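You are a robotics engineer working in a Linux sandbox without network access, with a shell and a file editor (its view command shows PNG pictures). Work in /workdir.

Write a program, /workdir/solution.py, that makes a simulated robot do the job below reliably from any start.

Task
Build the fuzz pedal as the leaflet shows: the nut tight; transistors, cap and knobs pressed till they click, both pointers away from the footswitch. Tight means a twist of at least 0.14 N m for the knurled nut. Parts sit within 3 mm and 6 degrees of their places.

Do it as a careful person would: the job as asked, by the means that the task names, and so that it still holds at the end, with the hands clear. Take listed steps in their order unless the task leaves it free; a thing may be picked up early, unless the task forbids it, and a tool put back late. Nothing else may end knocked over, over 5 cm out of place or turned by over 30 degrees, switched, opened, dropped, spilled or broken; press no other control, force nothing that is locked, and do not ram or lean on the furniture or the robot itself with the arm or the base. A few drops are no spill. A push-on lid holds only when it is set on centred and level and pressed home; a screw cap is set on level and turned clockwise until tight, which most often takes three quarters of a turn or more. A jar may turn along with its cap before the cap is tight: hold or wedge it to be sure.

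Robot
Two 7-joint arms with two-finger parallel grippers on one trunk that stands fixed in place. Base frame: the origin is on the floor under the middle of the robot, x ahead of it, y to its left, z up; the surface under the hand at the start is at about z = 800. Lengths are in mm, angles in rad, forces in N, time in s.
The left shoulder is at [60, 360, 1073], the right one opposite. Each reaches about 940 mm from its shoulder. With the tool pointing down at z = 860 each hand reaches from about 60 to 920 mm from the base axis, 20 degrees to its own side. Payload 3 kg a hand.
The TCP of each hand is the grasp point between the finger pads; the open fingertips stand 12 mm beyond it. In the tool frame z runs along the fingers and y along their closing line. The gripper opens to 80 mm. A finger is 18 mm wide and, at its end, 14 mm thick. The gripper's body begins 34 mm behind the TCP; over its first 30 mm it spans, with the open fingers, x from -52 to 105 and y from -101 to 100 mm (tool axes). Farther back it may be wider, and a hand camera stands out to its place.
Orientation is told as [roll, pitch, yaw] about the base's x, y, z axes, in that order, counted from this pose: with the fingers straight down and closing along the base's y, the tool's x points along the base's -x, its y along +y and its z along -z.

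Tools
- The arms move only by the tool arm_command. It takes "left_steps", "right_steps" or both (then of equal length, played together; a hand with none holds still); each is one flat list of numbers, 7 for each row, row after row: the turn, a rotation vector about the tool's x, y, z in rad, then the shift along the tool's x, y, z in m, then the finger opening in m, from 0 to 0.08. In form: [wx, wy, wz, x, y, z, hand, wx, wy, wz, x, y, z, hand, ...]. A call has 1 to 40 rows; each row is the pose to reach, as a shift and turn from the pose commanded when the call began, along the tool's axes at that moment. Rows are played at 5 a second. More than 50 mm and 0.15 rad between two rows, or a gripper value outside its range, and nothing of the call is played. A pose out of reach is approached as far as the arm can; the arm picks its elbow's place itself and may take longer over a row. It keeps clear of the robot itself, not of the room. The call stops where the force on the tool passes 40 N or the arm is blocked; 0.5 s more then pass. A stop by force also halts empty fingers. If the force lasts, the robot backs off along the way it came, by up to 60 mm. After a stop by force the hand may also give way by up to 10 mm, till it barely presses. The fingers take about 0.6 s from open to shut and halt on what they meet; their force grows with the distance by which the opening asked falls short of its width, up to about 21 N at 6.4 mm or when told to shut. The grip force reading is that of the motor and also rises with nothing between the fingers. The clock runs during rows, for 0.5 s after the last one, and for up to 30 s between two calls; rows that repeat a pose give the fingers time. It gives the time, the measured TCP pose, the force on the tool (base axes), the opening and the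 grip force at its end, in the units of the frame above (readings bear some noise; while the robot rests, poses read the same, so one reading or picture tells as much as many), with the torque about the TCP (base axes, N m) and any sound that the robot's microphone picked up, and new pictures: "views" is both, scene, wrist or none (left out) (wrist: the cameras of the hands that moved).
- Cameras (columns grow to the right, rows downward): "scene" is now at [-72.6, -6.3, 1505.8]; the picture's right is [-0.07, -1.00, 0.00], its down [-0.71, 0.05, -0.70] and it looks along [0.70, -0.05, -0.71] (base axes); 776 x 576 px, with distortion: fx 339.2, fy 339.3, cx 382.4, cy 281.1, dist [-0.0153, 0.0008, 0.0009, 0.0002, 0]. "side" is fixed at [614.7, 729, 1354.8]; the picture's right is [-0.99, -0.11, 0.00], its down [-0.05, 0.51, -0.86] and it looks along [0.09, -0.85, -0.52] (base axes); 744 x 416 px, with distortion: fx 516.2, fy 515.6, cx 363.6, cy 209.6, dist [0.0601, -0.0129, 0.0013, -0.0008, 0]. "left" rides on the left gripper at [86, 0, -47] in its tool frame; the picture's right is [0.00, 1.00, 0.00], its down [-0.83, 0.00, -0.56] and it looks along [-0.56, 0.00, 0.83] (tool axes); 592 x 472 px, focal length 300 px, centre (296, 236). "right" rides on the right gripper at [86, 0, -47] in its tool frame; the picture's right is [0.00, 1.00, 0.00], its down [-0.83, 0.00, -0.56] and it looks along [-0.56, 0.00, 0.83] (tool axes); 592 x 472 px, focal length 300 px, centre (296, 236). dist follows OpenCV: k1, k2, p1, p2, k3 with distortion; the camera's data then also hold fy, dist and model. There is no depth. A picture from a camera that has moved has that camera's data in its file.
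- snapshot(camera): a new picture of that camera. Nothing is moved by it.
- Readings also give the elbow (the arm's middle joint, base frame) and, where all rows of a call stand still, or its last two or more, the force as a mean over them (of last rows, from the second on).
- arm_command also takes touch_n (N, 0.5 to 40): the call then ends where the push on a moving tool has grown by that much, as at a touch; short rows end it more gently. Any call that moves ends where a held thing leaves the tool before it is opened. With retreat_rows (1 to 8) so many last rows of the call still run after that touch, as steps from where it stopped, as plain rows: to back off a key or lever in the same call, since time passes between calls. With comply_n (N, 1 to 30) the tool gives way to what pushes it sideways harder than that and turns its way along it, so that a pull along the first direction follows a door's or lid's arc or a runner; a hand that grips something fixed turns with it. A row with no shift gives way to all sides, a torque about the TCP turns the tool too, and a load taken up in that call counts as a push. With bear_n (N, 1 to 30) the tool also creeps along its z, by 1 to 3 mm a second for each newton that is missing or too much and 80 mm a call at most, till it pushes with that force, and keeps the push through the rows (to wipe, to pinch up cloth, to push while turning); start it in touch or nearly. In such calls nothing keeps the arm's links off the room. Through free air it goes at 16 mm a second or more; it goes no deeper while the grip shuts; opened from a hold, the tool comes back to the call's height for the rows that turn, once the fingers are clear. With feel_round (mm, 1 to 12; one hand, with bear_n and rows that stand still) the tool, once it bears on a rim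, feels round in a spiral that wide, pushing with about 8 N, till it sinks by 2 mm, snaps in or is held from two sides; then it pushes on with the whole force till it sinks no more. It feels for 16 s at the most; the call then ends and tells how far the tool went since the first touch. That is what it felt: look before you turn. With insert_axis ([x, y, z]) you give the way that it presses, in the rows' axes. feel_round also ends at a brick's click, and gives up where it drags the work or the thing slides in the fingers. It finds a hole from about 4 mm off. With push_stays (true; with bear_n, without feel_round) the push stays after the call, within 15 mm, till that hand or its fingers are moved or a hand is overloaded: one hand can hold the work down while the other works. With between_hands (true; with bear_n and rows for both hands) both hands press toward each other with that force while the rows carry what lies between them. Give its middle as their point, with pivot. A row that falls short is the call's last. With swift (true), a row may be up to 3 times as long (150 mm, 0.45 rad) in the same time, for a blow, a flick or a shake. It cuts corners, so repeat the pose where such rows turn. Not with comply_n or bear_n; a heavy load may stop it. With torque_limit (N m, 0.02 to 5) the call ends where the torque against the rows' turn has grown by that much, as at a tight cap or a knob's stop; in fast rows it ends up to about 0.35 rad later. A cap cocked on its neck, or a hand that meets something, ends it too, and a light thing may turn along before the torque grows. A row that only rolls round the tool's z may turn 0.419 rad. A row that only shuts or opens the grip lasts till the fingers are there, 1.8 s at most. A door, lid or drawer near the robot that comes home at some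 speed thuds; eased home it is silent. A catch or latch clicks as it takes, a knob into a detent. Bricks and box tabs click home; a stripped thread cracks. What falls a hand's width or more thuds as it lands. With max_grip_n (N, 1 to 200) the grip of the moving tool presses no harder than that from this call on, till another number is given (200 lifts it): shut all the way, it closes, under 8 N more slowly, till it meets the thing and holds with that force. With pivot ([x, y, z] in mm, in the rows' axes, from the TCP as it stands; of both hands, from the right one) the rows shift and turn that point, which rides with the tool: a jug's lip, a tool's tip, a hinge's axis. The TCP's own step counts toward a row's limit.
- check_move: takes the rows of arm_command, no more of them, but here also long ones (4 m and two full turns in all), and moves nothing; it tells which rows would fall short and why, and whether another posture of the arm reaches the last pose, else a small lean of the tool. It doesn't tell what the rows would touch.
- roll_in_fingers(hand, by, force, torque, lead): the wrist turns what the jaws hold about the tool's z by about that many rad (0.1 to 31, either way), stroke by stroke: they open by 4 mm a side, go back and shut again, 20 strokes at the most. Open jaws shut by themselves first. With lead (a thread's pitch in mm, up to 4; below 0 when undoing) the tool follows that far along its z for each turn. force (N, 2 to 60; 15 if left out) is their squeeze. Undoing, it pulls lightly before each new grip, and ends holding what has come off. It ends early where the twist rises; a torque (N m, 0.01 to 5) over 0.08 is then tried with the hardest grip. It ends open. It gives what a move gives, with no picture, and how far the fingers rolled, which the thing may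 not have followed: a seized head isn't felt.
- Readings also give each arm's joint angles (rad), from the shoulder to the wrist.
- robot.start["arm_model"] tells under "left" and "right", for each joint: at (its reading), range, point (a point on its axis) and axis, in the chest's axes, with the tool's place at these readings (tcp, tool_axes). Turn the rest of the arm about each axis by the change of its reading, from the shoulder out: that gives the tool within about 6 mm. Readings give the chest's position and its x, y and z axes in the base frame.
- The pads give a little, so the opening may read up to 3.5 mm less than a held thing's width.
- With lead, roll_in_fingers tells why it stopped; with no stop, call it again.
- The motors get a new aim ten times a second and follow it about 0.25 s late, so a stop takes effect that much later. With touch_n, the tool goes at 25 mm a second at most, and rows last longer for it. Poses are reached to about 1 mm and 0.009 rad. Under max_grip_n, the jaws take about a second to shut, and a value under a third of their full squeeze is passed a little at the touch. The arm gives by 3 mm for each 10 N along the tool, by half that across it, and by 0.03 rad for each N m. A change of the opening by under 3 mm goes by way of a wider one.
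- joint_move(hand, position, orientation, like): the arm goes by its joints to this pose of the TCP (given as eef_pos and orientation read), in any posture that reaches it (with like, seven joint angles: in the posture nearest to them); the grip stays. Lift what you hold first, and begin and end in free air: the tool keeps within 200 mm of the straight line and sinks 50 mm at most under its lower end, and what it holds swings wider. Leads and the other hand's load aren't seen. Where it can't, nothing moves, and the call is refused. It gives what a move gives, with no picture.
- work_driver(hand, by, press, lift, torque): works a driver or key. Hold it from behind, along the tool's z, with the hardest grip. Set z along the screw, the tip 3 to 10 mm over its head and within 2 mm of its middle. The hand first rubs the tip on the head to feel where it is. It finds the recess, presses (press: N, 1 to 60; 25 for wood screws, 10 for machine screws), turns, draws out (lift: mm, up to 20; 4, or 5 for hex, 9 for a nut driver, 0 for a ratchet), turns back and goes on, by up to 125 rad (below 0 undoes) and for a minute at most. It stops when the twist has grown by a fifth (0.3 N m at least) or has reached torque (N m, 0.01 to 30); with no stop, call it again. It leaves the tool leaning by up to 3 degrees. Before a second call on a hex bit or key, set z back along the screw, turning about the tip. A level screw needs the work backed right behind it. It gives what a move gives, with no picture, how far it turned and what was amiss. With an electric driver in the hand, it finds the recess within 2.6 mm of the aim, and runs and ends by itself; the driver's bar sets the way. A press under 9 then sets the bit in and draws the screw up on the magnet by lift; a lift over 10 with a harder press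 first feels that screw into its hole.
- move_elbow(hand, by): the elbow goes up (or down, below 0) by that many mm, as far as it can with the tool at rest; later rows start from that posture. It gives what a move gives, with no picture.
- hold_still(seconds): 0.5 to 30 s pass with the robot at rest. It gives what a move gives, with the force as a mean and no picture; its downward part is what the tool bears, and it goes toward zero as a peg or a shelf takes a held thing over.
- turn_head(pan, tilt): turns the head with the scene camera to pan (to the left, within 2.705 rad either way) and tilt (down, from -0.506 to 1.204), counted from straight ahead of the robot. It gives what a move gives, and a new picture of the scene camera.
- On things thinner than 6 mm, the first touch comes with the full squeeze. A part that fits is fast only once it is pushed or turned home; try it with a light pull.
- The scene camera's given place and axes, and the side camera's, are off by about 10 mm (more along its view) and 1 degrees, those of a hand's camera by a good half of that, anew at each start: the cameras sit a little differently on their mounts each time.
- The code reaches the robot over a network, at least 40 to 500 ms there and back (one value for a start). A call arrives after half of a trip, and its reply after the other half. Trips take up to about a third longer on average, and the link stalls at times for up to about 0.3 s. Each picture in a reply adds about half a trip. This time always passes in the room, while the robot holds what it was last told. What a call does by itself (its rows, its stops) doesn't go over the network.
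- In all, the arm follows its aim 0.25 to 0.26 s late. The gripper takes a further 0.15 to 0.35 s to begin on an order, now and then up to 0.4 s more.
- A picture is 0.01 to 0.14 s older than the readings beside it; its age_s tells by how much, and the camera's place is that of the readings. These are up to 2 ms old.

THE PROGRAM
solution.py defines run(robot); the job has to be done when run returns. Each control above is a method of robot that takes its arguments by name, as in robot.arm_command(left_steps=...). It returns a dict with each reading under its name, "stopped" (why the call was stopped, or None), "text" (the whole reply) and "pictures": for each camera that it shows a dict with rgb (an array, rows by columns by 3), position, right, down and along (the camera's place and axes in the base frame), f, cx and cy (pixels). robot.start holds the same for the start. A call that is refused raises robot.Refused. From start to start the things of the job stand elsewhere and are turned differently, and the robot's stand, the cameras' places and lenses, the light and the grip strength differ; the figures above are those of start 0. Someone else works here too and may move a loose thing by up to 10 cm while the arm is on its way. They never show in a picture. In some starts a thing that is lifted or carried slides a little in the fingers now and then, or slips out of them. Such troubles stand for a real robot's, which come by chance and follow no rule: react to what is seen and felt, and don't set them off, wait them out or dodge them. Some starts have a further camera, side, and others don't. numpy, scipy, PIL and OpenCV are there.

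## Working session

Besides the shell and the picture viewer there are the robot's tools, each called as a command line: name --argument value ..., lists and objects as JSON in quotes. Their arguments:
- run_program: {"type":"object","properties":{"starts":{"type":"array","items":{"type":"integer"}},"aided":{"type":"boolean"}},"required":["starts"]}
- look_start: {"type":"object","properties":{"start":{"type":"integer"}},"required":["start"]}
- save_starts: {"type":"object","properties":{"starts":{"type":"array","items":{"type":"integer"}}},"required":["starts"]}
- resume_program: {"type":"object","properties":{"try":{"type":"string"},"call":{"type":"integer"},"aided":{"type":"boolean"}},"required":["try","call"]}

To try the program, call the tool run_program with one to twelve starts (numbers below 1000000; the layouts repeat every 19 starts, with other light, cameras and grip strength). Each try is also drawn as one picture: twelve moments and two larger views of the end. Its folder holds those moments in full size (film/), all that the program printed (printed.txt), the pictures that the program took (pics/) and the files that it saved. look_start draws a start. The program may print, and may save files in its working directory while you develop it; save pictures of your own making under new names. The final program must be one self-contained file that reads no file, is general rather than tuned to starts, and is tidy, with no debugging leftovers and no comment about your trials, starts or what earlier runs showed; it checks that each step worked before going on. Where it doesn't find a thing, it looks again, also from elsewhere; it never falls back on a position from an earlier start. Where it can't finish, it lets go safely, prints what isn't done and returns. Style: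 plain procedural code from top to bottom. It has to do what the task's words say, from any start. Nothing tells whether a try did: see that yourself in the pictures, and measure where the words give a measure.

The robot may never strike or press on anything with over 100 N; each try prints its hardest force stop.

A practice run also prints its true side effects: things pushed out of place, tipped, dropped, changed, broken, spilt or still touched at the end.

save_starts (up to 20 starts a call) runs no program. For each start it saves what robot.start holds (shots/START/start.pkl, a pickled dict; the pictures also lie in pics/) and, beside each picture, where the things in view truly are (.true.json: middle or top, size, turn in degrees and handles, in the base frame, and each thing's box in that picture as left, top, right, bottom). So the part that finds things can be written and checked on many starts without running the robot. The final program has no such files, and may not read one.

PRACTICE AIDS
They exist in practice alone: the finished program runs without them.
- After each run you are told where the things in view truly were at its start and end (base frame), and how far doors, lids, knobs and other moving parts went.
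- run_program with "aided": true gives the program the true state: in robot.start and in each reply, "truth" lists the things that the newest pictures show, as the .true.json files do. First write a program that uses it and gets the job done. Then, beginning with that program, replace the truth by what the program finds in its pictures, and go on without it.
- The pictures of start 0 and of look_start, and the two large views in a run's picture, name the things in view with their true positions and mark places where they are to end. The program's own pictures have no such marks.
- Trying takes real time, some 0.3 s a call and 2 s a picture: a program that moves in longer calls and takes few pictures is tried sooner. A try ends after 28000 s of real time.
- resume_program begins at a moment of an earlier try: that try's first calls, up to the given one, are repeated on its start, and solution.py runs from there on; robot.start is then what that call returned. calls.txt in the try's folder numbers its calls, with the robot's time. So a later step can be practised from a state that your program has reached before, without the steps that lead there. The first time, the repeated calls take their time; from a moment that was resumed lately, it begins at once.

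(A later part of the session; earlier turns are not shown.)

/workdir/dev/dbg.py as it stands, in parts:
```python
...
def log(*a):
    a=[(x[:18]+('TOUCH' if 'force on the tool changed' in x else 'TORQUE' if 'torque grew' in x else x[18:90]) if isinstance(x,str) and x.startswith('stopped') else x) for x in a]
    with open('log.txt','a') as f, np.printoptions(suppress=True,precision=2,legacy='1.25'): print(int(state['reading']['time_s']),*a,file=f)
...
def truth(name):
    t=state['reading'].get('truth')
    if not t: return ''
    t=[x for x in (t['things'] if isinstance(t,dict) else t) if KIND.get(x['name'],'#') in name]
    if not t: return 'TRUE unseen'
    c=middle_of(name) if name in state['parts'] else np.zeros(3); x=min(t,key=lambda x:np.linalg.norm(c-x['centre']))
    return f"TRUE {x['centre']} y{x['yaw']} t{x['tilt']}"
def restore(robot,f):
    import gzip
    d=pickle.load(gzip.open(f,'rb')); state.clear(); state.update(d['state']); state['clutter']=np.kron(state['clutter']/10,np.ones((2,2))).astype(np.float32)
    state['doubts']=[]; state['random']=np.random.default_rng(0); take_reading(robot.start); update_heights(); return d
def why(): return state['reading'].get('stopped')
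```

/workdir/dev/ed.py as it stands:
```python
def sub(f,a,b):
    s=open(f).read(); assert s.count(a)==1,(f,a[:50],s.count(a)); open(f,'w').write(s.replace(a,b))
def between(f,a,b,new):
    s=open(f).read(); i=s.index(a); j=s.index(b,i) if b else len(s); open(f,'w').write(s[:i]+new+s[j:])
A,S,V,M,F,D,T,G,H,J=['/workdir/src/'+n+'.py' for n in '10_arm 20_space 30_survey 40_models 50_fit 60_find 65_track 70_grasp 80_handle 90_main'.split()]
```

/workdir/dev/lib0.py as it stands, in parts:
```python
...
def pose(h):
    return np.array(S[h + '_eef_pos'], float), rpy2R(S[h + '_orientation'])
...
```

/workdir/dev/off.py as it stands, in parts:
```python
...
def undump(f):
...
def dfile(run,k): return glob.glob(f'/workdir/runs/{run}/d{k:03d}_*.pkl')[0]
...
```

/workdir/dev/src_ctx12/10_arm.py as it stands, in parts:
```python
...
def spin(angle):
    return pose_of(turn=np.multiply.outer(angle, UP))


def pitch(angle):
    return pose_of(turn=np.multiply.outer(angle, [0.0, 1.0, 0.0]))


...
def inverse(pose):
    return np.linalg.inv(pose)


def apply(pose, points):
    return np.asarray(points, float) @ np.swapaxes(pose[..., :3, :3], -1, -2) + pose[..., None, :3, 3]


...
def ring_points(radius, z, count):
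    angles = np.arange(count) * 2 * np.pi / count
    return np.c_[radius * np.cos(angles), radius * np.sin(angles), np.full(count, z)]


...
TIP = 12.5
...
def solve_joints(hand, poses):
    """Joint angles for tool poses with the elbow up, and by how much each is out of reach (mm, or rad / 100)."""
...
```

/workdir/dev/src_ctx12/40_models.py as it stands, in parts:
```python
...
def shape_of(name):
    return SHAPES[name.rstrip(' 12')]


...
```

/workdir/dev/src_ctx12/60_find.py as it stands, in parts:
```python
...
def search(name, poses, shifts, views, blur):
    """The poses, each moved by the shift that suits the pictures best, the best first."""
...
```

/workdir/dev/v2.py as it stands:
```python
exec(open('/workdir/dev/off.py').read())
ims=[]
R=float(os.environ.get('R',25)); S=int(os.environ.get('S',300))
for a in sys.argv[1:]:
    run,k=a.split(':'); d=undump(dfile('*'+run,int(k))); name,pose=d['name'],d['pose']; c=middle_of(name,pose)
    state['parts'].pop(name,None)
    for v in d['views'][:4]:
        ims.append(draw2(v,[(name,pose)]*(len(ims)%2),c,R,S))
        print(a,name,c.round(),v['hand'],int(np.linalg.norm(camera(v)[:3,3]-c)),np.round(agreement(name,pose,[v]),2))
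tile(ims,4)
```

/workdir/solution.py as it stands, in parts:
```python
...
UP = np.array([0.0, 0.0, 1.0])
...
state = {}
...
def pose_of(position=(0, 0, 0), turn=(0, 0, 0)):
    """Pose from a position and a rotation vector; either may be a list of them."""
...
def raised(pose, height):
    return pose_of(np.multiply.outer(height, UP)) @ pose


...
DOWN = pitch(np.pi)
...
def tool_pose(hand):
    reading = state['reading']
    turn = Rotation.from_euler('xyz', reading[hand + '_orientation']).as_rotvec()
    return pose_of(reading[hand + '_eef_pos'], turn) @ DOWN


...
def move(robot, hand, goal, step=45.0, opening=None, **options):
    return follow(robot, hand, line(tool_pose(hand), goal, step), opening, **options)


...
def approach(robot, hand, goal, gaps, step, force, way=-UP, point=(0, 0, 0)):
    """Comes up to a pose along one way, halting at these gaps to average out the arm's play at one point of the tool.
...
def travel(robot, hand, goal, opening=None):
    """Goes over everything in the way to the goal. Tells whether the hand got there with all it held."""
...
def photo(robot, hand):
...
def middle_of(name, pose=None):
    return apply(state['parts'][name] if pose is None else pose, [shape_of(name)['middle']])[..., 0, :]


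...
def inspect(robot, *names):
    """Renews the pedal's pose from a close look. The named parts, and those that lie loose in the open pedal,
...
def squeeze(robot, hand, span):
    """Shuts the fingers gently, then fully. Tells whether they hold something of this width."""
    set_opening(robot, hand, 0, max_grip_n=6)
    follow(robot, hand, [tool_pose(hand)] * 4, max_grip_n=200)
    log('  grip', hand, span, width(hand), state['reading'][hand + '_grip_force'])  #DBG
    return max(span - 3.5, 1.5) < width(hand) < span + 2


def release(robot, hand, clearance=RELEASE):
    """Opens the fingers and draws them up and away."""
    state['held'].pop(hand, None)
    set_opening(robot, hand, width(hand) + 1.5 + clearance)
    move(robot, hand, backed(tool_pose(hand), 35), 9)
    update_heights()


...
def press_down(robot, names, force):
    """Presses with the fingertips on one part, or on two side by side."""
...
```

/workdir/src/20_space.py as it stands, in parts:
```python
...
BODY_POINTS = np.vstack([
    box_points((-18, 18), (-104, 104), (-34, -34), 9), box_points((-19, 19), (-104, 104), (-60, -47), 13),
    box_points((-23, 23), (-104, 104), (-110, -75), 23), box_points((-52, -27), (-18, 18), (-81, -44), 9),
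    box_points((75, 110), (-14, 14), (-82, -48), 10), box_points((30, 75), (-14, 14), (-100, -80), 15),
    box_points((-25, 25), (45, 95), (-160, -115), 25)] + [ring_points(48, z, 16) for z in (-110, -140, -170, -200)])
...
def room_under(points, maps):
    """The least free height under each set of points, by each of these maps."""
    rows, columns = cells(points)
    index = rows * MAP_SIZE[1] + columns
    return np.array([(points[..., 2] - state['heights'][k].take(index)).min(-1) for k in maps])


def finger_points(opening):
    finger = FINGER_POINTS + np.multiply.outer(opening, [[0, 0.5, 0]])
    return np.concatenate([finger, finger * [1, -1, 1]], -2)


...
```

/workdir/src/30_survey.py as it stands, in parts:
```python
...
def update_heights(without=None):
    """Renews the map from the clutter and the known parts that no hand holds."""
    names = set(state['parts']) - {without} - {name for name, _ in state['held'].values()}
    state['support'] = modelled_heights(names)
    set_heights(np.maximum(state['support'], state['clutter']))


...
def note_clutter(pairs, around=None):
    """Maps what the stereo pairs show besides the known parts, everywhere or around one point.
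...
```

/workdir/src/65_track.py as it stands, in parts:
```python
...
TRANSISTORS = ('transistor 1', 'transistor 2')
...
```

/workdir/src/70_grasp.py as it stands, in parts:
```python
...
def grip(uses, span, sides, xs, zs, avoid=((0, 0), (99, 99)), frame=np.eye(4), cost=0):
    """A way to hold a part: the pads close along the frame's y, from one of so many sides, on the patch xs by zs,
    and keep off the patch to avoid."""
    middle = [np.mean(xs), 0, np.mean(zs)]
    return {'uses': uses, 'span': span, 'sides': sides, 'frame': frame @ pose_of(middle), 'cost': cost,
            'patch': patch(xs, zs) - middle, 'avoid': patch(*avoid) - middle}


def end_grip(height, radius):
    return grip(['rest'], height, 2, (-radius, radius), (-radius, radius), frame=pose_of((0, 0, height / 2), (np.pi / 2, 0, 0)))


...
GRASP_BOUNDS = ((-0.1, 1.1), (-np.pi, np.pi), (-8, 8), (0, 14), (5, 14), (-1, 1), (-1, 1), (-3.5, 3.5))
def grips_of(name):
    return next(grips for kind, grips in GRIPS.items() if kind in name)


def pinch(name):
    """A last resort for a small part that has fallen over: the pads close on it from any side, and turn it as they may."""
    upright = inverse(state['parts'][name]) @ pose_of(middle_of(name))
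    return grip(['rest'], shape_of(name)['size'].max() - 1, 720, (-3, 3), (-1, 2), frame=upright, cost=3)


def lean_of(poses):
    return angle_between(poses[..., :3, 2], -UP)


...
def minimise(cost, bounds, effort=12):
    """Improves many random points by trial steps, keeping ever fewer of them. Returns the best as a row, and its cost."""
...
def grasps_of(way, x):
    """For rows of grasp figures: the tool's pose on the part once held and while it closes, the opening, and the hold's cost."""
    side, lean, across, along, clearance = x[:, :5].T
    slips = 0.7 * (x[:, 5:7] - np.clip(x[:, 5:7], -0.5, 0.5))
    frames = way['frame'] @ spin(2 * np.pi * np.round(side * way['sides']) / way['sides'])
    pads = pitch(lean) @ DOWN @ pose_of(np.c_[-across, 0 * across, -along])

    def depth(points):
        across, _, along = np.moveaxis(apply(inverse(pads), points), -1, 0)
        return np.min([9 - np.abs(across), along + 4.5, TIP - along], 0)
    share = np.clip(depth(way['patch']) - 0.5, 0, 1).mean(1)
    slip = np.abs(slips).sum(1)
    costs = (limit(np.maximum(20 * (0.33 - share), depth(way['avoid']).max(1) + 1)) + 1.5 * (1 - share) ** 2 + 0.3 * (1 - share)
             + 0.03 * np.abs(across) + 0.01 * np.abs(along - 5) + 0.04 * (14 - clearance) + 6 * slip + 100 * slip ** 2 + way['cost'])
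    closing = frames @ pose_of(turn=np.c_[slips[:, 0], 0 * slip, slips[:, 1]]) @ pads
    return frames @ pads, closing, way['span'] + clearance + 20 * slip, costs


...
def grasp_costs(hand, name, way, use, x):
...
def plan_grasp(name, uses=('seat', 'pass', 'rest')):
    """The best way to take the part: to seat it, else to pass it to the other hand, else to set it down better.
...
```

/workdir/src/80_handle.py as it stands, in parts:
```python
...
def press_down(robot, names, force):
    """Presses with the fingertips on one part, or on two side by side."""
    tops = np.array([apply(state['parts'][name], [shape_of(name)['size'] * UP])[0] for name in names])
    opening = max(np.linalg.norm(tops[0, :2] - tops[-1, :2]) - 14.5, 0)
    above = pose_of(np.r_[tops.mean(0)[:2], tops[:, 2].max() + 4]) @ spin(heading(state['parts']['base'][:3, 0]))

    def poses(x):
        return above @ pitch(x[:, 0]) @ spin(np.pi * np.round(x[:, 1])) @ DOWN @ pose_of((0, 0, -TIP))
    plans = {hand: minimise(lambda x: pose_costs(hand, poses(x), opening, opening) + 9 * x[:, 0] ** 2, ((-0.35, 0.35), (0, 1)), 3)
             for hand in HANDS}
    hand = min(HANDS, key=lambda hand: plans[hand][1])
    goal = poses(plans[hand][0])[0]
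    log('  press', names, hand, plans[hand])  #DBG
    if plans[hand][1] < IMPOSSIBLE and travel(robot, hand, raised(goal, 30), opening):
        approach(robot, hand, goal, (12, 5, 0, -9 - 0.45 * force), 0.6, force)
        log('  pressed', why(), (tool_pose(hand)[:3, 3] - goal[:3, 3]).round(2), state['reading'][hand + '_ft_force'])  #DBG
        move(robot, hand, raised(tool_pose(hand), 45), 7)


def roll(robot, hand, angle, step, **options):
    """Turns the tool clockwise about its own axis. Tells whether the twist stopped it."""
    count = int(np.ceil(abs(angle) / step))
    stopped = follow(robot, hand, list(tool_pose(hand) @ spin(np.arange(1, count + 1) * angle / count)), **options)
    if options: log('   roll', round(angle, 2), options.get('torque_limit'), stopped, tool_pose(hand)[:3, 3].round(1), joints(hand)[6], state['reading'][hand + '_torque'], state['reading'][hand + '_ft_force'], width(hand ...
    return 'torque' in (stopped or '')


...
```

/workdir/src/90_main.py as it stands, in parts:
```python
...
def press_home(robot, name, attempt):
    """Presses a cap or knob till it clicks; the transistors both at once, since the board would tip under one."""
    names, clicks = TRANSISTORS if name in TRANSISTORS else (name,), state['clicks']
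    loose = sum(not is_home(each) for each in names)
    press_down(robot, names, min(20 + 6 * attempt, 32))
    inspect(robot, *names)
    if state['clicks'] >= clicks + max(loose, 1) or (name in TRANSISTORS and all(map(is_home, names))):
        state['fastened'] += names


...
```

```bash
cd /workdir; python3 - <<'E'
import glob,re
for f in sorted(glob.glob('runs/0[34][0189]_*/log.txt')):
    if f[5:8]<'038': continue
    L=[l.rstrip() for l in open(f) if 'dump' not in l]
    out=[]; step=''
    for l in L:
        if 'STEP' in l: step=l.split()[2][:3]+':'+l.split()[3][:3]
        if 'heard' in l and 'snap' in l: out.append(step+'*'*l.count('snap'))
        if 'pressed' in l and ('cap' in step or 'tra' in step): out.append(('N' if 'None' in l else 'T')+re.findall(r'\[(.*?)\]',l)[0].split()[2]+('/'+re.findall(r'\[(.*?)\]',l)[1].split()[2] if l.count('[')>1 else ''))
        if 'inspect cap' in l: out.append('z'+re.findall(r'\[(.*?)\]',l)[0].split()[2]+(' '+l.split(',')[-1].split(']')[0] if 'TRUE' in l else ''))
    print(f[5:8],f[14:17],*out)
E
```

```text
038 210 pre:tra** N-8.1/14.7 fit:cap* T-0.45 z-1.4  878.0 fit:cre* fit:blu*
038 211 pre:tra** N-7.9/13.6 fit:cap* T-1.71 z-2.2  878.0 fit:cre* fit:blu*
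038 213 pre:tra** N-8.28/14.3 N-0.75 z0.2  880.0 pre:cap* T-5.29/1.7 z-0.9  878.0 fit:cre* fit:blu*
038 216 pre:tra** T-7.6/0.6 fit:cap* T-1.59 z-1.5  878.0 fit:cre* fit:blu*
038 218 pre:tra** N-7.93/16.6 fit:cap* T-2.65 z-2.5  878.0 fit:cre* fit:blu*
038 220 pre:tra** N-9.47/15.0 fit:cap* T-1.68 z-1.5  878.0 fit:cre*
038 221 pre:tra** N-8.66/15.9 fit:cap* T-1.1 z-1.2  878.0 fit:cre* fit:blu*
038 222 pre:tra** N-9.47/14.5 fit:cap* T-0.43 z0.2  878.0 pre:cre* fit:blu*
038 223 pre:tra** N-9.74/14.2 fit:cap* T-1.06 z-0.2  878.0 fit:cre* fit:blu*
038 225 pre:tra** N-8.7/14.0
038 226 pre:tra** N-8.42/16.2 T0.52 z0.4  880.0 pre:cap* T-5.72/1.8 z-1.1  878.0 fit:cre* fit:blu*
038 227 pre:tra** N-8.61/13.3 fit:cap* T-1.58 z-1.5  878.0 fit:cre* fit:blu*
039 228 pre:tra** N-9.24/16.3 fit:cap* T-1.26 z-1.2 fit:cre* fit:blu*
039 230
039 231 pre:tra** N-9.56/13.8 fit:cap* N-1.25 z-1.3 fit:cre* fit:blu*
039 233 T-7.22/5.4
039 234 pre:tra** N-8.4/17.9 fit:cap* T-2.01 z-1.4 fit:cre* fit:blu*
039 236 pre:tra** N-8.9/16.7 fit:cap* T-0.85 z-1. fit:cre* fit:blu*
039 238 pre:tra** N-8.43/14.9 fit:cap* T-1.06 z-1.6 fit:cre* fit:blu*
039 239 pre:tra** N-8.55/17.7 T-0.57 z-0.1 pre:cap* T-4.66/1.5 z-1.1 fit:cre* fit:blu*
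039 242 pre:tra** N-9.42/15.4 fit:cap* T-2.04 z-0.8 fit:cre* fit:blu*
039 243 pre:tra** N-8.93/13.1 fit:cap* T-1.52 z-1.2 fit:cre* fit:blu*
039 244 pre:tra** N-9.13/15.9 T0.69 z-0. pre:cap* T-5.05/0.7 z-1.3 fit:cre* fit:blu*
039 246 pre:tra** N-9.34/14.2 fit:cap* T-0.91 z-0.4 fit:cre* fit:blu*
040 229 pre:tra** N-8.17/14.3 fit:cap* T-0.66 z-1.5 fit:cre* fit:blu*
040 230
040 232 pre:tra** N-8.46/15.2 T0.21 z0.2 pre:cap* T-5.35/-0.2 z-1.2 fit:cre* fit:blu*
040 235 pre:tra** T-8.34/2.0 fit:cap* T-1.7 z0.5 z-1.2 fit:cre* fit:blu*
040 237 pre:tra** N-8.93/14.4 fit:cap* T-1.26 z-0.8 fit:cre* fit:blu*
040 240 pre:tra** N-9.18/13.8 fit:cap* T-1.47 z-1.3 fit:cre* fit:blu*
040 241 pre:tra** N-8.04/15.8 fit:cap* T-2.36 z-2. fit:cre* fit:blu*
040 245 pre:tra** N-8.67/16.2 fit:cap* T-1.25 z-1.3 fit:cre* fit:blu*
040 249
040 252 pre:tra** N-8.94/14.7 N-2.59 z-1. pre:cap* T-3.89/3.7 z-1.1 fit:cre* fit:blu*
040 254 pre:tra** T-8.91/2.9 fit:cap* T-1.68 z-1.3 fit:cre* fit:blu*
040 258 pre:tra** N-8.9/17.5 fit:cap* T-1.06 z-1.1 fit:cre* fit:blu*
041 261 pre:tra** N-8.89/13.6 fit:cap* T-1.28 z-0.6 fit:cre* fit:blu*
041 264 pre:tra** N-8.93/16.1 fit:cap* T-0.47 z-0.6 fit:cre* fit:blu*
041 265 pre:tra** N-8.62/15.9 T0.2 z0.3 pre:cap* T-5.32/0.7 z-1.2 fit:cre* fit:blu*
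041 266 pre:tra** N-8.77/19.4 fit:cap* T-1.14 z-1.5 fit:cre* fit:blu*
041 268 pre:tra** N-9.41/13.3 N-0.25 z0.3 pre:cap* T-4.11/2.0 z0.2 fit:cre* fit:blu*
041 270 pre:tra** N-9.69/12.8 T0.31 z0.3 pre:cap* T-4.17/1.2 z0.4 fit:cre* fit:blu*
041 271 pre:tra** N-8.84/16.0 T-3.25 z-1.4 pre:cap* T-3.61/2.7 z-1. fit:cre* fit:blu*
041 273 pre:tra** N-8.71/17.1 fit:cap* T-0.13 z-1.1 fit:cre* fit:blu*
041 274 pre:tra** N-8.66/15.2 T-0.29 z-0.2 pre:cap* T-3.5/-0.5 z0.2 fit:cre* fit:blu*
041 287
041 292 pre:tra** T-8.39/3.5 fit:cap* T-1.3 z-1.1 fit:cre* fit:blu*
041 306 N-6.38/16.6 T0.84 z0.1 pre:cap* T-4./1.0 z0.1 fit:cre* fit:blu*
```

```bash
cd /workdir; cat dev/mk.sh; tail -3 runs/041_start274/calls.txt; ls runs/041_start274/*.pkl | tail -1; ls runs/041_start306/*.pkl | tail -1; cat src/[0-8]*.py dev/dbg.py > solution.py; cat >> solution.py <<'E'

def run(robot):
    import glob
    restore(robot, sorted(glob.glob('/workdir/runs/041_start274/d*.pkl'))[-1])
    def show(tag):
        photo(robot,hand); print(tag, truth('cap'), truth('cover'), truth('nut'), state['clicks'], state['reading'][hand+'_ft_force'], tool_pose(hand)[:3,3].round(1))
    hand='right'
    inspect(robot,'cap'); show('begin')
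    goal=pose_of(middle_of('cap')+7*UP)@DOWN
    travel(robot,hand,raised(goal,30),34); approach(robot,hand,goal,(12,4,0),2,4); squeeze(robot,hand,22); show('gripped')
    move(robot,hand,raised(tool_pose(hand),5),1); show('pulled'); move(robot,hand,raised(tool_pose(hand),-5),1); release(robot,hand); show('released')
    inspect(robot,'cap'); press_down(robot,('cap',),32); show('pressed')
E
```

```text
#!/bin/bash
cd /workdir; cat src/[0-8]*.py dev/dbg.py "${@:-src/90_main.py}" > solution.py; python3 -c "import ast;ast.parse(open('solution.py').read())"
612 1104.4 s arm_command
613 1105.5 s move_elbow
614 1111.8 s arm_command
runs/041_start274/d042_inspect_blueknob.pkl
runs/041_start306/d048_inspect_blueknob.pkl
```

resume_program --try "041_start274" --call 614 --aided true

```text
start 274: the program ran to its end; ended at 1186 s after 42 calls; force stops 0; side effects: none; picture: runs/042_start274/film.png
truly, at the start (base frame, mm): fuzz circuit board middle [760.0, -200.0, 840.0], turned -90.0 degrees; nine volt battery middle [632.0, 115.0, 820.0], turned -85.0 degrees; pedal cover middle [780.0, 113.0, 829.0], turned -96.0 degrees; germanium transistor middle [616.0, -277.0, 820.0], turned -138.0 degrees; germanium transistor middle [788.0, -265.0, 820.0], turned -32.0 degrees; knurled nut middle [845.0, -100.0, 805.0], turned -139.0 degrees; footswitch cap middle [716.0, -273.0, 818.0], turned 162.0 degrees; pointer knob middle [604.0, 174.0, 808.0], turned -69.0 degrees; pointer knob middle [857.0, 47.0, 808.0], turned -158.0 degrees; pedal base middle [715.0, -100.0, 846.0], turned -90.0 degrees; pedal work board middle [715.0, -100.0, 810.0], turned -90.0 degrees; fuzz pedal leaflet middle [715.0, -585.0, 933.0], turned -90.0 degrees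; hook-up wire middle [860.0, 88.0, 802.0], turned -90.0 degrees; jack plug middle [868.0, -265.0, 807.0], turned -90.0 degrees; jack plug middle [868.0, -225.0, 807.0], turned -90.0 degrees; jack plug middle [868.0, -360.0, 807.0], turned -90.0 degrees
truly, at the end (base frame, mm): fuzz circuit board middle [748.0, -101.0, 846.0], turned -89.0 degrees; nine volt battery middle [687.0, -101.0, 828.0], turned -89.0 degrees; pedal cover middle [715.0, -102.0, 837.0], turned -89.0 degrees; germanium transistor middle [732.0, -115.0, 837.0], turned -30.0 degrees; germanium transistor middle [732.0, -87.0, 837.0], turned -77.0 degrees; knurled nut middle [654.0, -102.0, 859.0], turned 107.0 degrees; footswitch cap middle [655.0, -102.0, 880.0], turned 115.0 degrees; pointer knob middle [769.0, -86.0, 864.0], turned -87.0 degrees; pointer knob middle [769.0, -115.0, 864.0], turned -87.0 degrees; pedal base middle [714.0, -101.0, 846.0], turned -89.0 degrees; pedal work board middle [715.0, -100.0, 810.0], turned -90.0 degrees; cable tester test button middle [912.0, -80.0, 842.0], slid to -0.0 (shut 0.0, open 3.0); cable tester in socket middle [922.0, -130.0, 841.0], turned to 0.0 degrees (shut 0.0, open 30.0); jack plug middle [868.0, -225.0, 807.0], turned -90.0 degrees; cable tester out socket middle [922.0, -30.0, 841.0], turned to 0.0 degrees (shut 0.0, open 30.0); cable tester middle [930.0, -80.0, 820.0], turned -90.0 degrees
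truly, parts that move: cable tester out socket turns from 0 (shut) to 30 (open) degrees: 0 at the start, 0 to 0 on the way, 0 at the end; cable tester test button slides from 0 (shut) to 3 (open) mm: -0 at the start, -0 to -0 on the way, -0 at the end; cable tester in socket turns from 0 (shut) to 30 (open) degrees: 0 at the start, 0 to 0 on the way, 0 at the end
begin TRUE [655.0, -102.0, 880.0] y116.0 t0 TRUE [715.0, -102.0, 837.0] y-89.0 t0 TRUE [655.0, -102.0, 859.0] y107.0 t0 5 [0.6, -0.5, -0.4] [ 669.5 -106.9  941. ]
gripped TRUE [655.0, -102.0, 880.0] y116.0 t0 TRUE [715.0, -102.0, 837.0] y-89.0 t0 TRUE [655.0, -102.0, 859.0] y107.0 t0 5 [0.7, 0.1, -0.4] [ 654.4 -102.5  887. ]
pulled TRUE [656.0, -103.0, 883.0] y116.0 t1 TRUE [715.0, -102.0, 839.0] y-89.0 t2 TRUE [655.0, -102.0, 862.0] y107.0 t2 5 [0.4, -0.4, -3.0] [ 655.4 -102.8  890.6]
released TRUE [654.0, -102.0, 880.0] y115.0 t0 TRUE [714.0, -102.0, 837.0] y-89.0 t0 TRUE [654.0, -102.0, 859.0] y107.0 t0 5 [0.2, 0.6, 0.6] [ 654.9 -102.2  922.5]
pressed TRUE [655.0, -102.0, 880.0] y115.0 t0 TRUE [715.0, -102.0, 837.0] y-89.0 t0 TRUE [654.0, -102.0, 859.0] y107.0 t0 5 [-0.5, -0.2, -0.8] [ 340.2 -438.5 1151.7]
```

```bash
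cd /workdir; python3 - <<'E'
exec(open('/workdir/dev/ed.py').read())
between(H,'''        approach(robot, hand, goal, (12, 5, 0, -9 - 0.45 * force), 0.6, force)
''','''

def roll''','''        approach(robot, hand, goal, (12, 5, 0), 2, 4)
        for push, lift in ((3, 4), (6, 4), (force, 45)):
            move(robot, hand, raised(goal, -10 - 0.7 * push), 0.6, touch_n=push)
            log('  pressed', why(), (tool_pose(hand)[:3, 3] - goal[:3, 3]).round(2), state['reading'][hand + '_ft_force'])  #DBG
            move(robot, hand, raised(tool_pose(hand), lift), 7)
''')
sub(H,'''    """Presses with the fingertips on one part, or on two side by side."""''','''    """Presses with the fingertips on one part, or on two side by side. Two light pushes first let them right themselves."""''')
between(J,'''    """Presses a cap or knob till it clicks''','''        state['fastened'] += names''','''    """Presses a cap or knob till it clicks; the transistors both at once, since the board would tip under one.

    What is all the way down and stays silent under the hardest push has clicked before."""
    names, clicks = (TRANSISTORS, 0) if name in TRANSISTORS else ((name,), state['clicks'])
    press_down(robot, names, min(18 + 6 * attempt, 30))
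    inspect(robot, *names)
    if state['clicks'] >= clicks + len(names) or (attempt >= 2 and all(map(is_home, names))):
''')
E
cat > dev/t_x.py <<'E'
exec(open('/workdir/dev/off.py').read())
np.set_printoptions(suppress=True,precision=2)
ims=[]
for run in ('041_start268','041_start287','041_start306'):
    f=sorted(glob.glob(f'/workdir/runs/{run}/d*_locate_transistor2.pkl'))[0]
    d=undump(f); name=d['name']; state['parts'][name]=pose=d['pose']; state['misses']=[]; c=middle_of(name); note_clutter(d['pairs'],c); update_heights(without=name)
    for tag,way in (('pinch',pinch(name)),('end',grips_of(name)[2])):
      for W in (0,3,10,30):
        def share(x):
            g=grasps_of(way,x)[1]; ends=apply(inverse(g),[[0,0,0],[0,0,16]]); return np.minimum(9-np.abs(ends[...,0]),TIP-ends[...,2])
        x,cost=minimise(lambda x: grasp_costs('right',name,way,'rest',x)+W*0.1*np.maximum(3.5-share(x).min(1),0)**2,GRASP_BOUNDS,24)
        g,cl,op,hc=grasps_of(way,x); T=pose@cl[0]
        print(run,tag,W,round(grasp_costs('right',name,way,'rest',x)[0],1),'hold',hc,'ends',share(x)[0],'lean',np.degrees(lean_of(T)).round(),'y',T[:3,1],'axis',pose[:3,2],'beyond',solve_joints('right',T[None])[1],op,'low',apply(T,finger_points(op[0]))[:,2].min().round(1),room_under(apply(T,BODY_POINTS),[0]))
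E
OMP_NUM_THREADS=1 python3 dev/t_x.py; R=45 S=330 python3 dev/v2.py $(for r in 268 287; do f=$(ls runs/041_start$r/d*_locate_transistor2.pkl | sed -n 2p); echo 041_start$r:$(basename $f | cut -c2-4); done)
```

```text
041_start268 pinch 0 10.0 hold [3.73] ends [ 2.23 -1.25] lean 42.0 y [-0.07 -1.   -0.  ] axis [ 0.29  0.95 -0.09] beyond [-2.98] [29.] low 801.0 [8.]
041_start268 pinch 3 10.9 hold [3.35] ends [1.92 1.53] lean 44.0 y [-0.09 -1.    0.  ] axis [ 0.29  0.95 -0.09] beyond [-0.84] [28.36] low 801.3 [5.15]
041_start268 pinch 10 11.2 hold [3.35] ends [1.9  1.82] lean 44.0 y [-0.1  -0.99  0.  ] axis [ 0.29  0.95 -0.09] beyond [-0.49] [28.55] low 801.3 [4.36]
041_start268 pinch 30 14.7 hold [3.28] ends [2.56 2.54] lean 45.0 y [-0.1  -0.99  0.  ] axis [ 0.29  0.95 -0.09] beyond [-0.33] [27.51] low 800.3 [3.33]
041_start268 end 0 12.2 hold [5.1] ends [ 2.15 -0.57] lean 44.0 y [-0.14 -0.99  0.01] axis [ 0.29  0.95 -0.09] beyond [-2.09] [33.39] low 801.0 [3.23]
041_start268 end 3 13.1 hold [5.12] ends [3.33 1.01] lean 45.0 y [-0.13 -0.99  0.  ] axis [ 0.29  0.95 -0.09] beyond [-1.2] [33.35] low 801.0 [3.43]
041_start268 end 10 14.3 hold [5.91] ends [1.77 1.75] lean 44.0 y [-0.12 -0.99 -0.01] axis [ 0.29  0.95 -0.09] beyond [-0.02] [28.38] low 801.3 [1.95]
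041_start268 end 30 17.6 hold [6.42] ends [2.51 2.5 ] lean 44.0 y [-0.11 -0.99  0.01] axis [ 0.29  0.95 -0.09] beyond [-0.07] [28.31] low 800.2 [2.86]
041_start287 pinch 0 9.7 hold [3.42] ends [ 3.41 -0.57] lean 41.0 y [-0. -1.  0.] axis [ 0.27  0.96 -0.09] beyond [-2.96] [29.] low 801.0 [8.74]
041_start287 pinch 3 10.9 hold [3.35] ends [2.03 2.05] lean 44.0 y [-0.09 -1.   -0.  ] axis [ 0.27  0.96 -0.09] beyond [-0.68] [27.57] low 801.0 [5.03]
041_start287 pinch 10 11.1 hold [3.29] ends [2.28 2.29] lean 44.0 y [-0.13 -0.99  0.  ] axis [ 0.27  0.96 -0.09] beyond [0.06] [29.] low 801.0 [4.54]
041_start287 pinch 30 12.7 hold [3.24] ends [2.65 2.64] lean 44.0 y [-0.13 -0.99  0.  ] axis [ 0.27  0.96 -0.09] beyond [0.13] [29.] low 800.5 [4.01]
041_start287 end 0 10.7 hold [3.76] ends [ 2.19 -0.15] lean 45.0 y [-0.16 -0.99 -0.  ] axis [ 0.27  0.96 -0.09] beyond [-1.95] [32.95] low 801.1 [4.48]
041_start287 end 3 11.9 hold [3.45] ends [2.25 2.17] lean 44.0 y [-0.16 -0.99 -0.  ] axis [ 0.27  0.96 -0.09] beyond [0.95] [33.] low 801.2 [2.]
041_start287 end 10 12.0 hold [3.53] ends [2.29 2.3 ] lean 44.0 y [-0.16 -0.99 -0.01] axis [ 0.27  0.96 -0.09] beyond [0.89] [33.05] low 801.0 [2.02]
041_start287 end 30 13.0 hold [3.47] ends [2.49 2.49] lean 43.0 y [-0.16 -0.99 -0.01] axis [ 0.27  0.96 -0.09] beyond [1.25] [33.03] low 800.8 [1.87]
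041_start306 pinch 0 9.7 hold [3.34] ends [ 2.44 -0.46] lean 41.0 y [ 0.08 -1.   -0.  ] axis [ 0.27  0.96 -0.09] beyond [-2.99] [29.] low 801.3 [9.1]
041_start306 pinch 3 10.6 hold [3.3] ends [1.98 1.91] lean 44.0 y [-0.07 -1.   -0.  ] axis [ 0.27  0.96 -0.09] beyond [-0.81] [29.] low 801.0 [5.08]
041_start306 pinch 10 10.8 hold [3.32] ends [2.07 2.07] lean 44.0 y [-0.09 -1.   -0.  ] axis [ 0.27  0.96 -0.09] beyond [-0.48] [29.08] low 801.0 [4.8]
041_start306 pinch 30 12.8 hold [3.44] ends [2.57 2.57] lean 44.0 y [-0.15 -0.99 -0.01] axis [ 0.27  0.96 -0.09] beyond [0.6] [25.75] low 800.6 [1.99]
041_start306 end 0 12.2 hold [4.73] ends [ 1.44 -0.17] lean 45.0 y [-0.29 -0.96 -0.07] axis [ 0.27  0.96 -0.09] beyond [0.29] [31.95] low 801.0 [1.99]
041_start306 end 3 12.4 hold [4.64] ends [2.26 0.61] lean 45.0 y [-0.29 -0.96 -0.07] axis [ 0.27  0.96 -0.09] beyond [1.09] [32.83] low 801.0 [2.]
041_start306 end 10 14.1 hold [6.03] ends [2.36 2.26] lean 44.0 y [-0.15 -0.99 -0.  ] axis [ 0.27  0.96 -0.09] beyond [0.6] [34.24] low 801.1 [2.]
041_start306 end 30 16.1 hold [6.27] ends [2.65 2.65] lean 43.0 y [-0.15 -0.99 -0.  ] axis [ 0.27  0.96 -0.09] beyond [1.26] [32.93] low 800.5 [2.01]
041_start268:015 transistor 2 [ 954. -186.  805.] right 131 [ 0.58  0.47 19.65  0.56]
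041_start268:015 transistor 2 [ 954. -186.  805.] right 126 [ 0.58  0.5  21.34  0.42]
041_start268:015 transistor 2 [ 954. -186.  805.] right 158 [ 0.4   0.31 -3.24  0.19]
041_start268:015 transistor 2 [ 954. -186.  805.] right 161 [ 0.41  0.31 -2.35  0.19]
041_start287:015 transistor 2 [ 951. -185.  809.] right 119 [ 1.400e-01  0.000e+00 -4.152e+01  2.000e-02]
041_start287:015 transistor 2 [ 951. -185.  809.] right 118 [ 1.700e-01  0.000e+00 -3.986e+01  1.000e-02]
041_start287:015 transistor 2 [ 951. -185.  809.] right 147 [  0.35   0.06 -21.52   0.05]
041_start287:015 transistor 2 [ 951. -185.  809.] right 152 [  0.32   0.12 -19.65   0.11]
```

View /workdir/dev/m.png

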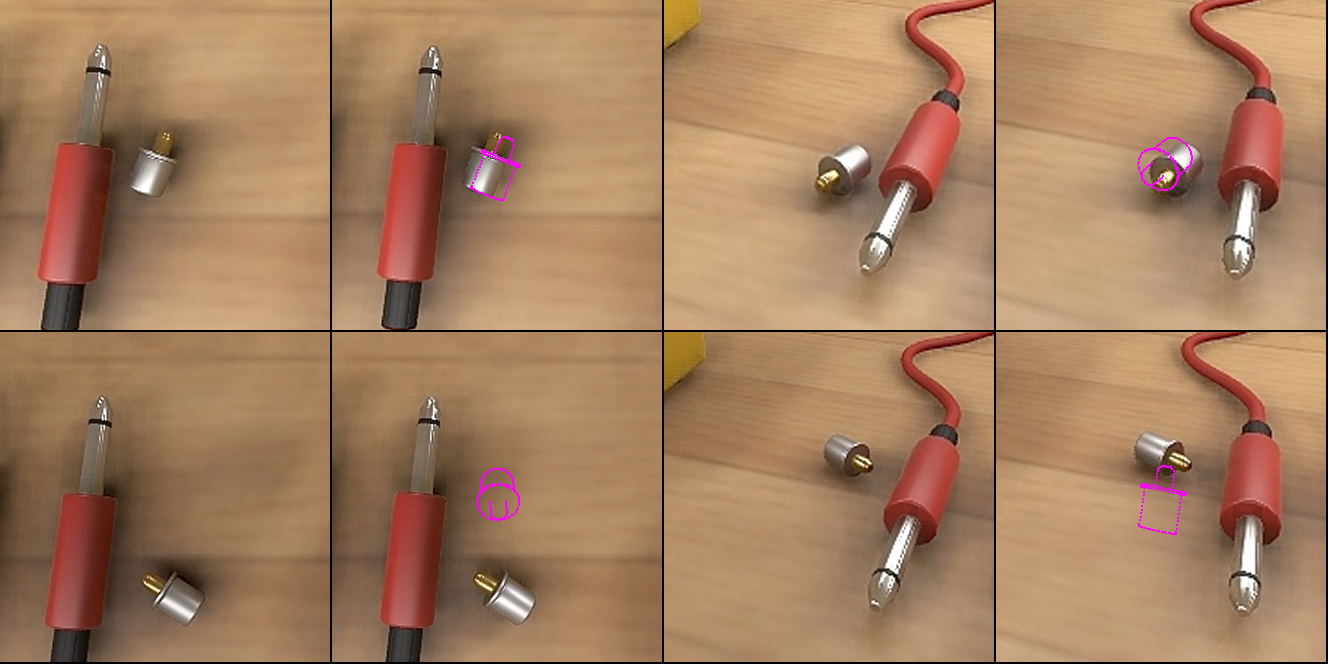

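```bash
cd /workdir; python3 - <<'E'
exec(open('/workdir/dev/ed.py').read())
sub(G,"+ 6 * slip + 100 * slip ** 2 + way['cost'])","+ 6 * slip + 100 * slip ** 2\n             + way['cost'] * (1 + 4 * (1 - share) ** 2))")
sub(G,"""frame=pose_of((0, 0, height / 2), (np.pi / 2, 0, 0)))""","""frame=pose_of((0, 0, height / 2), (np.pi / 2, 0, 0)))""")
E
sed -i 's/for W in (0,3,10,30)/for W in (0,0)/' dev/t_x.py; OMP_NUM_THREADS=1 python3 dev/t_x.py; awk '$2>=360 && $2<=392' runs/041_start287/calls.txt; grep -n "dump" runs/041_start287/log.txt | sed -n '11,14p'
```

```text
041_start268 pinch 0 10.9 hold [4.06] ends [3.45 0.14] lean 42.0 y [-0.05 -1.    0.  ] axis [ 0.29  0.95 -0.09] beyond [-1.94] [24.04] low 801.0 [7.33]
041_start268 pinch 0 10.9 hold [4.09] ends [3.48 0.11] lean 42.0 y [-0.05 -1.    0.  ] axis [ 0.29  0.95 -0.09] beyond [-2.05] [24.02] low 801.0 [7.18]
041_start268 end 0 12.2 hold [5.12] ends [ 2.09 -0.63] lean 44.0 y [-0.14 -0.99  0.01] axis [ 0.29  0.95 -0.09] beyond [-2.02] [33.5] low 801.0 [3.35]
041_start268 end 0 12.2 hold [5.1] ends [ 2.36 -0.41] lean 44.0 y [-0.13 -0.99  0.01] axis [ 0.29  0.95 -0.09] beyond [-2.01] [33.59] low 801.0 [3.34]
041_start287 pinch 0 10.3 hold [3.64] ends [3.14 0.42] lean 42.0 y [-0.03 -1.   -0.  ] axis [ 0.27  0.96 -0.09] beyond [-2.09] [29.] low 801.0 [7.35]
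041_start287 pinch 0 10.4 hold [3.67] ends [3.12 0.28] lean 42.0 y [-0.02 -1.    0.  ] axis [ 0.27  0.96 -0.09] beyond [-2.22] [29.] low 801.0 [7.82]
041_start287 end 0 10.7 hold [3.67] ends [ 2.23 -0.09] lean 45.0 y [-0.16 -0.99 -0.  ] axis [ 0.27  0.96 -0.09] beyond [-1.92] [32.92] low 801.0 [4.34]
041_start287 end 0 10.7 hold [3.69] ends [ 2.2  -0.12] lean 45.0 y [-0.16 -0.99 -0.  ] axis [ 0.27  0.96 -0.09] beyond [-1.92] [32.91] low 801.1 [4.42]
041_start306 pinch 0 10.2 hold [3.77] ends [ 2.35 -0.08] lean 42.0 y [ 0.05 -1.   -0.  ] axis [ 0.27  0.96 -0.09] beyond [-2.58] [29.] low 801.3 [8.66]
041_start306 pinch 0 10.2 hold [3.73] ends [ 2.29 -0.01] lean 42.0 y [ 0.05 -1.   -0.  ] axis [ 0.27  0.96 -0.09] beyond [-2.45] [29.] low 801.2 [8.52]
041_start306 end 0 12.2 hold [4.6] ends [1.66 0.02] lean 44.0 y [-0.29 -0.96 -0.07] axis [ 0.27  0.96 -0.09] beyond [0.86] [33.25] low 801.0 [2.21]
041_start306 end 0 12.2 hold [4.62] ends [1.79 0.16] lean 45.0 y [-0.29 -0.96 -0.07] axis [ 0.27  0.96 -0.09] beyond [0.63] [33.06] low 801.0 [2.02]
194 364.6 s arm_command
195 364.8 s snapshot
196 366.1 s arm_command
197 366.4 s snapshot
198 376.2 s arm_command
199 377.4 s arm_command
200 378.7 s arm_command
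201 378.9 s snapshot
202 380.1 s arm_command
203 380.4 s snapshot
204 381.6 s arm_command
205 388.2 s arm_command
206 388.4 s snapshot
207 389.9 s arm_command
208 390.1 s snapshot
53:346    dump 11 held real 573
58:366    dump 12 inspect real 592
61:389    dump 13 locate real 609
64:403    dump 14 over real 623
```

```bash
cd /workdir; python3 - <<'E'
exec(open('/workdir/dev/ed.py').read())
between(G,'''    upright = inverse(state['parts'][name])''','''

def lean_of''','''    size, upright = shape_of(name)['size'], inverse(state['parts'][name]) @ pose_of(middle_of(name))
    core = np.vstack([ring_points(2, share * size[2], 8) for share in (0.05, 0.4, 0.6, 0.95)])
    return dict(grip(['rest'], size.max() - 1, 720, (0, 0), (0, 0), frame=upright, cost=3), patch=apply(inverse(upright), core))
''')
between(G,'''    frames = way['frame'] @ spin(''','''    slip = np.abs''','''    sides = spin(2 * np.pi * np.round(side * way['sides']) / way['sides'])
    frames, pads = way['frame'] @ sides, pitch(lean) @ DOWN @ pose_of(np.c_[-across, 0 * across, -along])

    def depth(tools, points):
        across, _, along = np.moveaxis(apply(inverse(tools), points), -1, 0)
        return np.min([9 - np.abs(across), along + 4.5, TIP - along], 0)
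    share = np.clip(depth(sides @ pads, way['patch']) - 0.5, 0, 1).mean(1)
''')
sub(G,"depth(way['avoid'])","depth(pads, way['avoid'])")
E
sed -i "s/,('end',grips_of(name)\[2\])/,/" dev/t_x.py; OMP_NUM_THREADS=1 python3 dev/t_x.py
cat > dev/t_pinch.py <<'E'
exec(open('/workdir/dev/off.py').read())
np.set_printoptions(suppress=True,precision=2)
for f in sorted(glob.glob('/workdir/runs/0[34][0189]_*/log.txt')):
    if f[14:17]<'038': continue
    run=f.split('/')[3]; k=None
    for l in open(f):
        if 'dump' in l and 'locate' in l: k=int(l.split()[2])
        m=re.search(r"'rest', ([\d.]+), ([\d.]+),",l)
        if m and round(float(m.group(2))) in (15,21,22) and float(m.group(2)) not in (21.5,22):
            d=undump(dfile(run,k)); name=d['name']; state['parts'][name]=pose=d['pose']; state['misses']=[]; c=middle_of(name); note_clutter(d['pairs'],c)
            p=plan_grasp(name)
            if 'hand' not in p: print(run,name,c,'NONE',l[-50:].strip()); continue
            ends=apply(inverse(p['closing']),[[0,0,0],[0,0,8],[0,0,16]]); T=pose@p['closing']
            print(run[-3:],name[:5],c.round(),m.group(1),'->',round(p['cost'],1),p['span'],np.minimum(9-np.abs(ends[...,0]),TIP-ends[...,2]),'lean',np.degrees(lean_of(T)).round(),'skew',np.degrees(np.arccos(abs(T[:3,1]@pose[:3,2]))).round())
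E
OMP_NUM_THREADS=1 python3 dev/t_pinch.py
```

```text
041_start268 pinch 0 11.4 hold [4.08] ends [3.3  0.72] lean 44.0 y [-0.1 -1.  -0. ] axis [ 0.29  0.95 -0.09] beyond [-1.43] [28.99] low 801.0 [5.09]
041_start268 pinch 0 11.4 hold [4.02] ends [3.26 0.86] lean 44.0 y [-0.1  -0.99  0.  ] axis [ 0.29  0.95 -0.09] beyond [-1.35] [29.] low 801.0 [4.93]
041_start287 pinch 0 10.9 hold [3.86] ends [2.85 1.07] lean 43.0 y [-0.07 -1.   -0.  ] axis [ 0.27  0.96 -0.09] beyond [-1.5] [29.] low 801.0 [6.1]
041_start287 pinch 0 10.9 hold [3.8] ends [2.81 1.2 ] lean 43.0 y [-0.08 -1.    0.  ] axis [ 0.27  0.96 -0.09] beyond [-1.29] [29.] low 801.0 [5.98]
041_start306 pinch 0 10.9 hold [3.81] ends [2.74 1.27] lean 44.0 y [-0.08 -1.   -0.  ] axis [ 0.27  0.96 -0.09] beyond [-1.13] [29.] low 801.0 [5.65]
041_start306 pinch 0 10.9 hold [3.83] ends [2.8 1.2] lean 44.0 y [-0.08 -1.   -0.  ] axis [ 0.27  0.96 -0.09] beyond [-1.25] [29.] low 801.0 [5.54]
211 trans [ 942. -172.  804.] 10.2 -> 12.1 16 [ 1.82  0.97 -0.08] lean 45.0 skew 9.0
211 trans [ 942. -172.  803.] 13.4 -> 11.7 16 [ 1.74  0.58 -0.58] lean 45.0 skew 8.0
211 trans [ 943. -172.  805.] 14.8 -> 10.4 16 [1.95 1.01 0.08] lean 45.0 skew 7.0
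223 trans [ 877. -174.  805.] 12.3 -> 16.3 15.0 [-1.62  2.11 -0.2 ] lean 50.0 skew 44.0
233 trans [716.  68. 840.] 9.3 -> 11.6 15.0 [ 7.34  1.76 -4.14] lean 32.0 skew 58.0
242 trans [ 877. -174.  805.] 11.5 -> 15.3 15.0 [-1.05  2.55 -0.35] lean 49.0 skew 43.0
230 trans [ 942. -172.  805.] 9.9 -> 10.4 16 [1.86 0.95 0.04] lean 45.0 skew 7.0
230 trans [ 942. -172.  805.] 12.7 -> 10.8 16 [1.76 0.9  0.04] lean 46.0 skew 7.0
230 trans [ 943. -158.  805.] 12.2 -> 17.8 15.0 [ 1.93  0.15 -1.64] lean 45.0 skew 14.0
249 trans [ 942. -172.  805.] 9.8 -> 10.9 16 [ 2.21  1.1  -0.01] lean 45.0 skew 8.0
261 trans [ 844. -141.  803.] 9.5 -> 10.7 9.2 [-7.49  0.51  0.77] lean 5.0 skew 90.0
268 trans [ 942. -172.  805.] 9.9 -> 11.4 15.0 [3.32 2.33 0.71] lean 44.0 skew 13.0
041_start268 transistor 2 [ 954.11 -185.54  805.4 ] NONE ransistor 2 ('right', 'rest', 10.8, 15.0, 29, 45)
268 trans [ 953. -188.  805.] 12.9 -> 14.5 15.0 [ 0.07  1.83 -3.55] lean 45.0 skew 60.0
268 trans [ 953. -188.  805.] 14.7 -> 14.4 15.0 [ 0.27  1.63 -3.7 ] lean 45.0 skew 59.0
268 trans [ 953. -188.  805.] 17.0 -> 14.3 15.0 [ 0.09  1.81 -3.59] lean 45.0 skew 60.0
287 trans [ 942. -172.  805.] 9.7 -> 10.7 16 [ 2.14  0.97 -0.2 ] lean 44.0 skew 8.0
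306 trans [ 942. -172.  805.] 9.7 -> 10.9 15.0 [2.77 2.84 1.25] lean 44.0 skew 12.0
```

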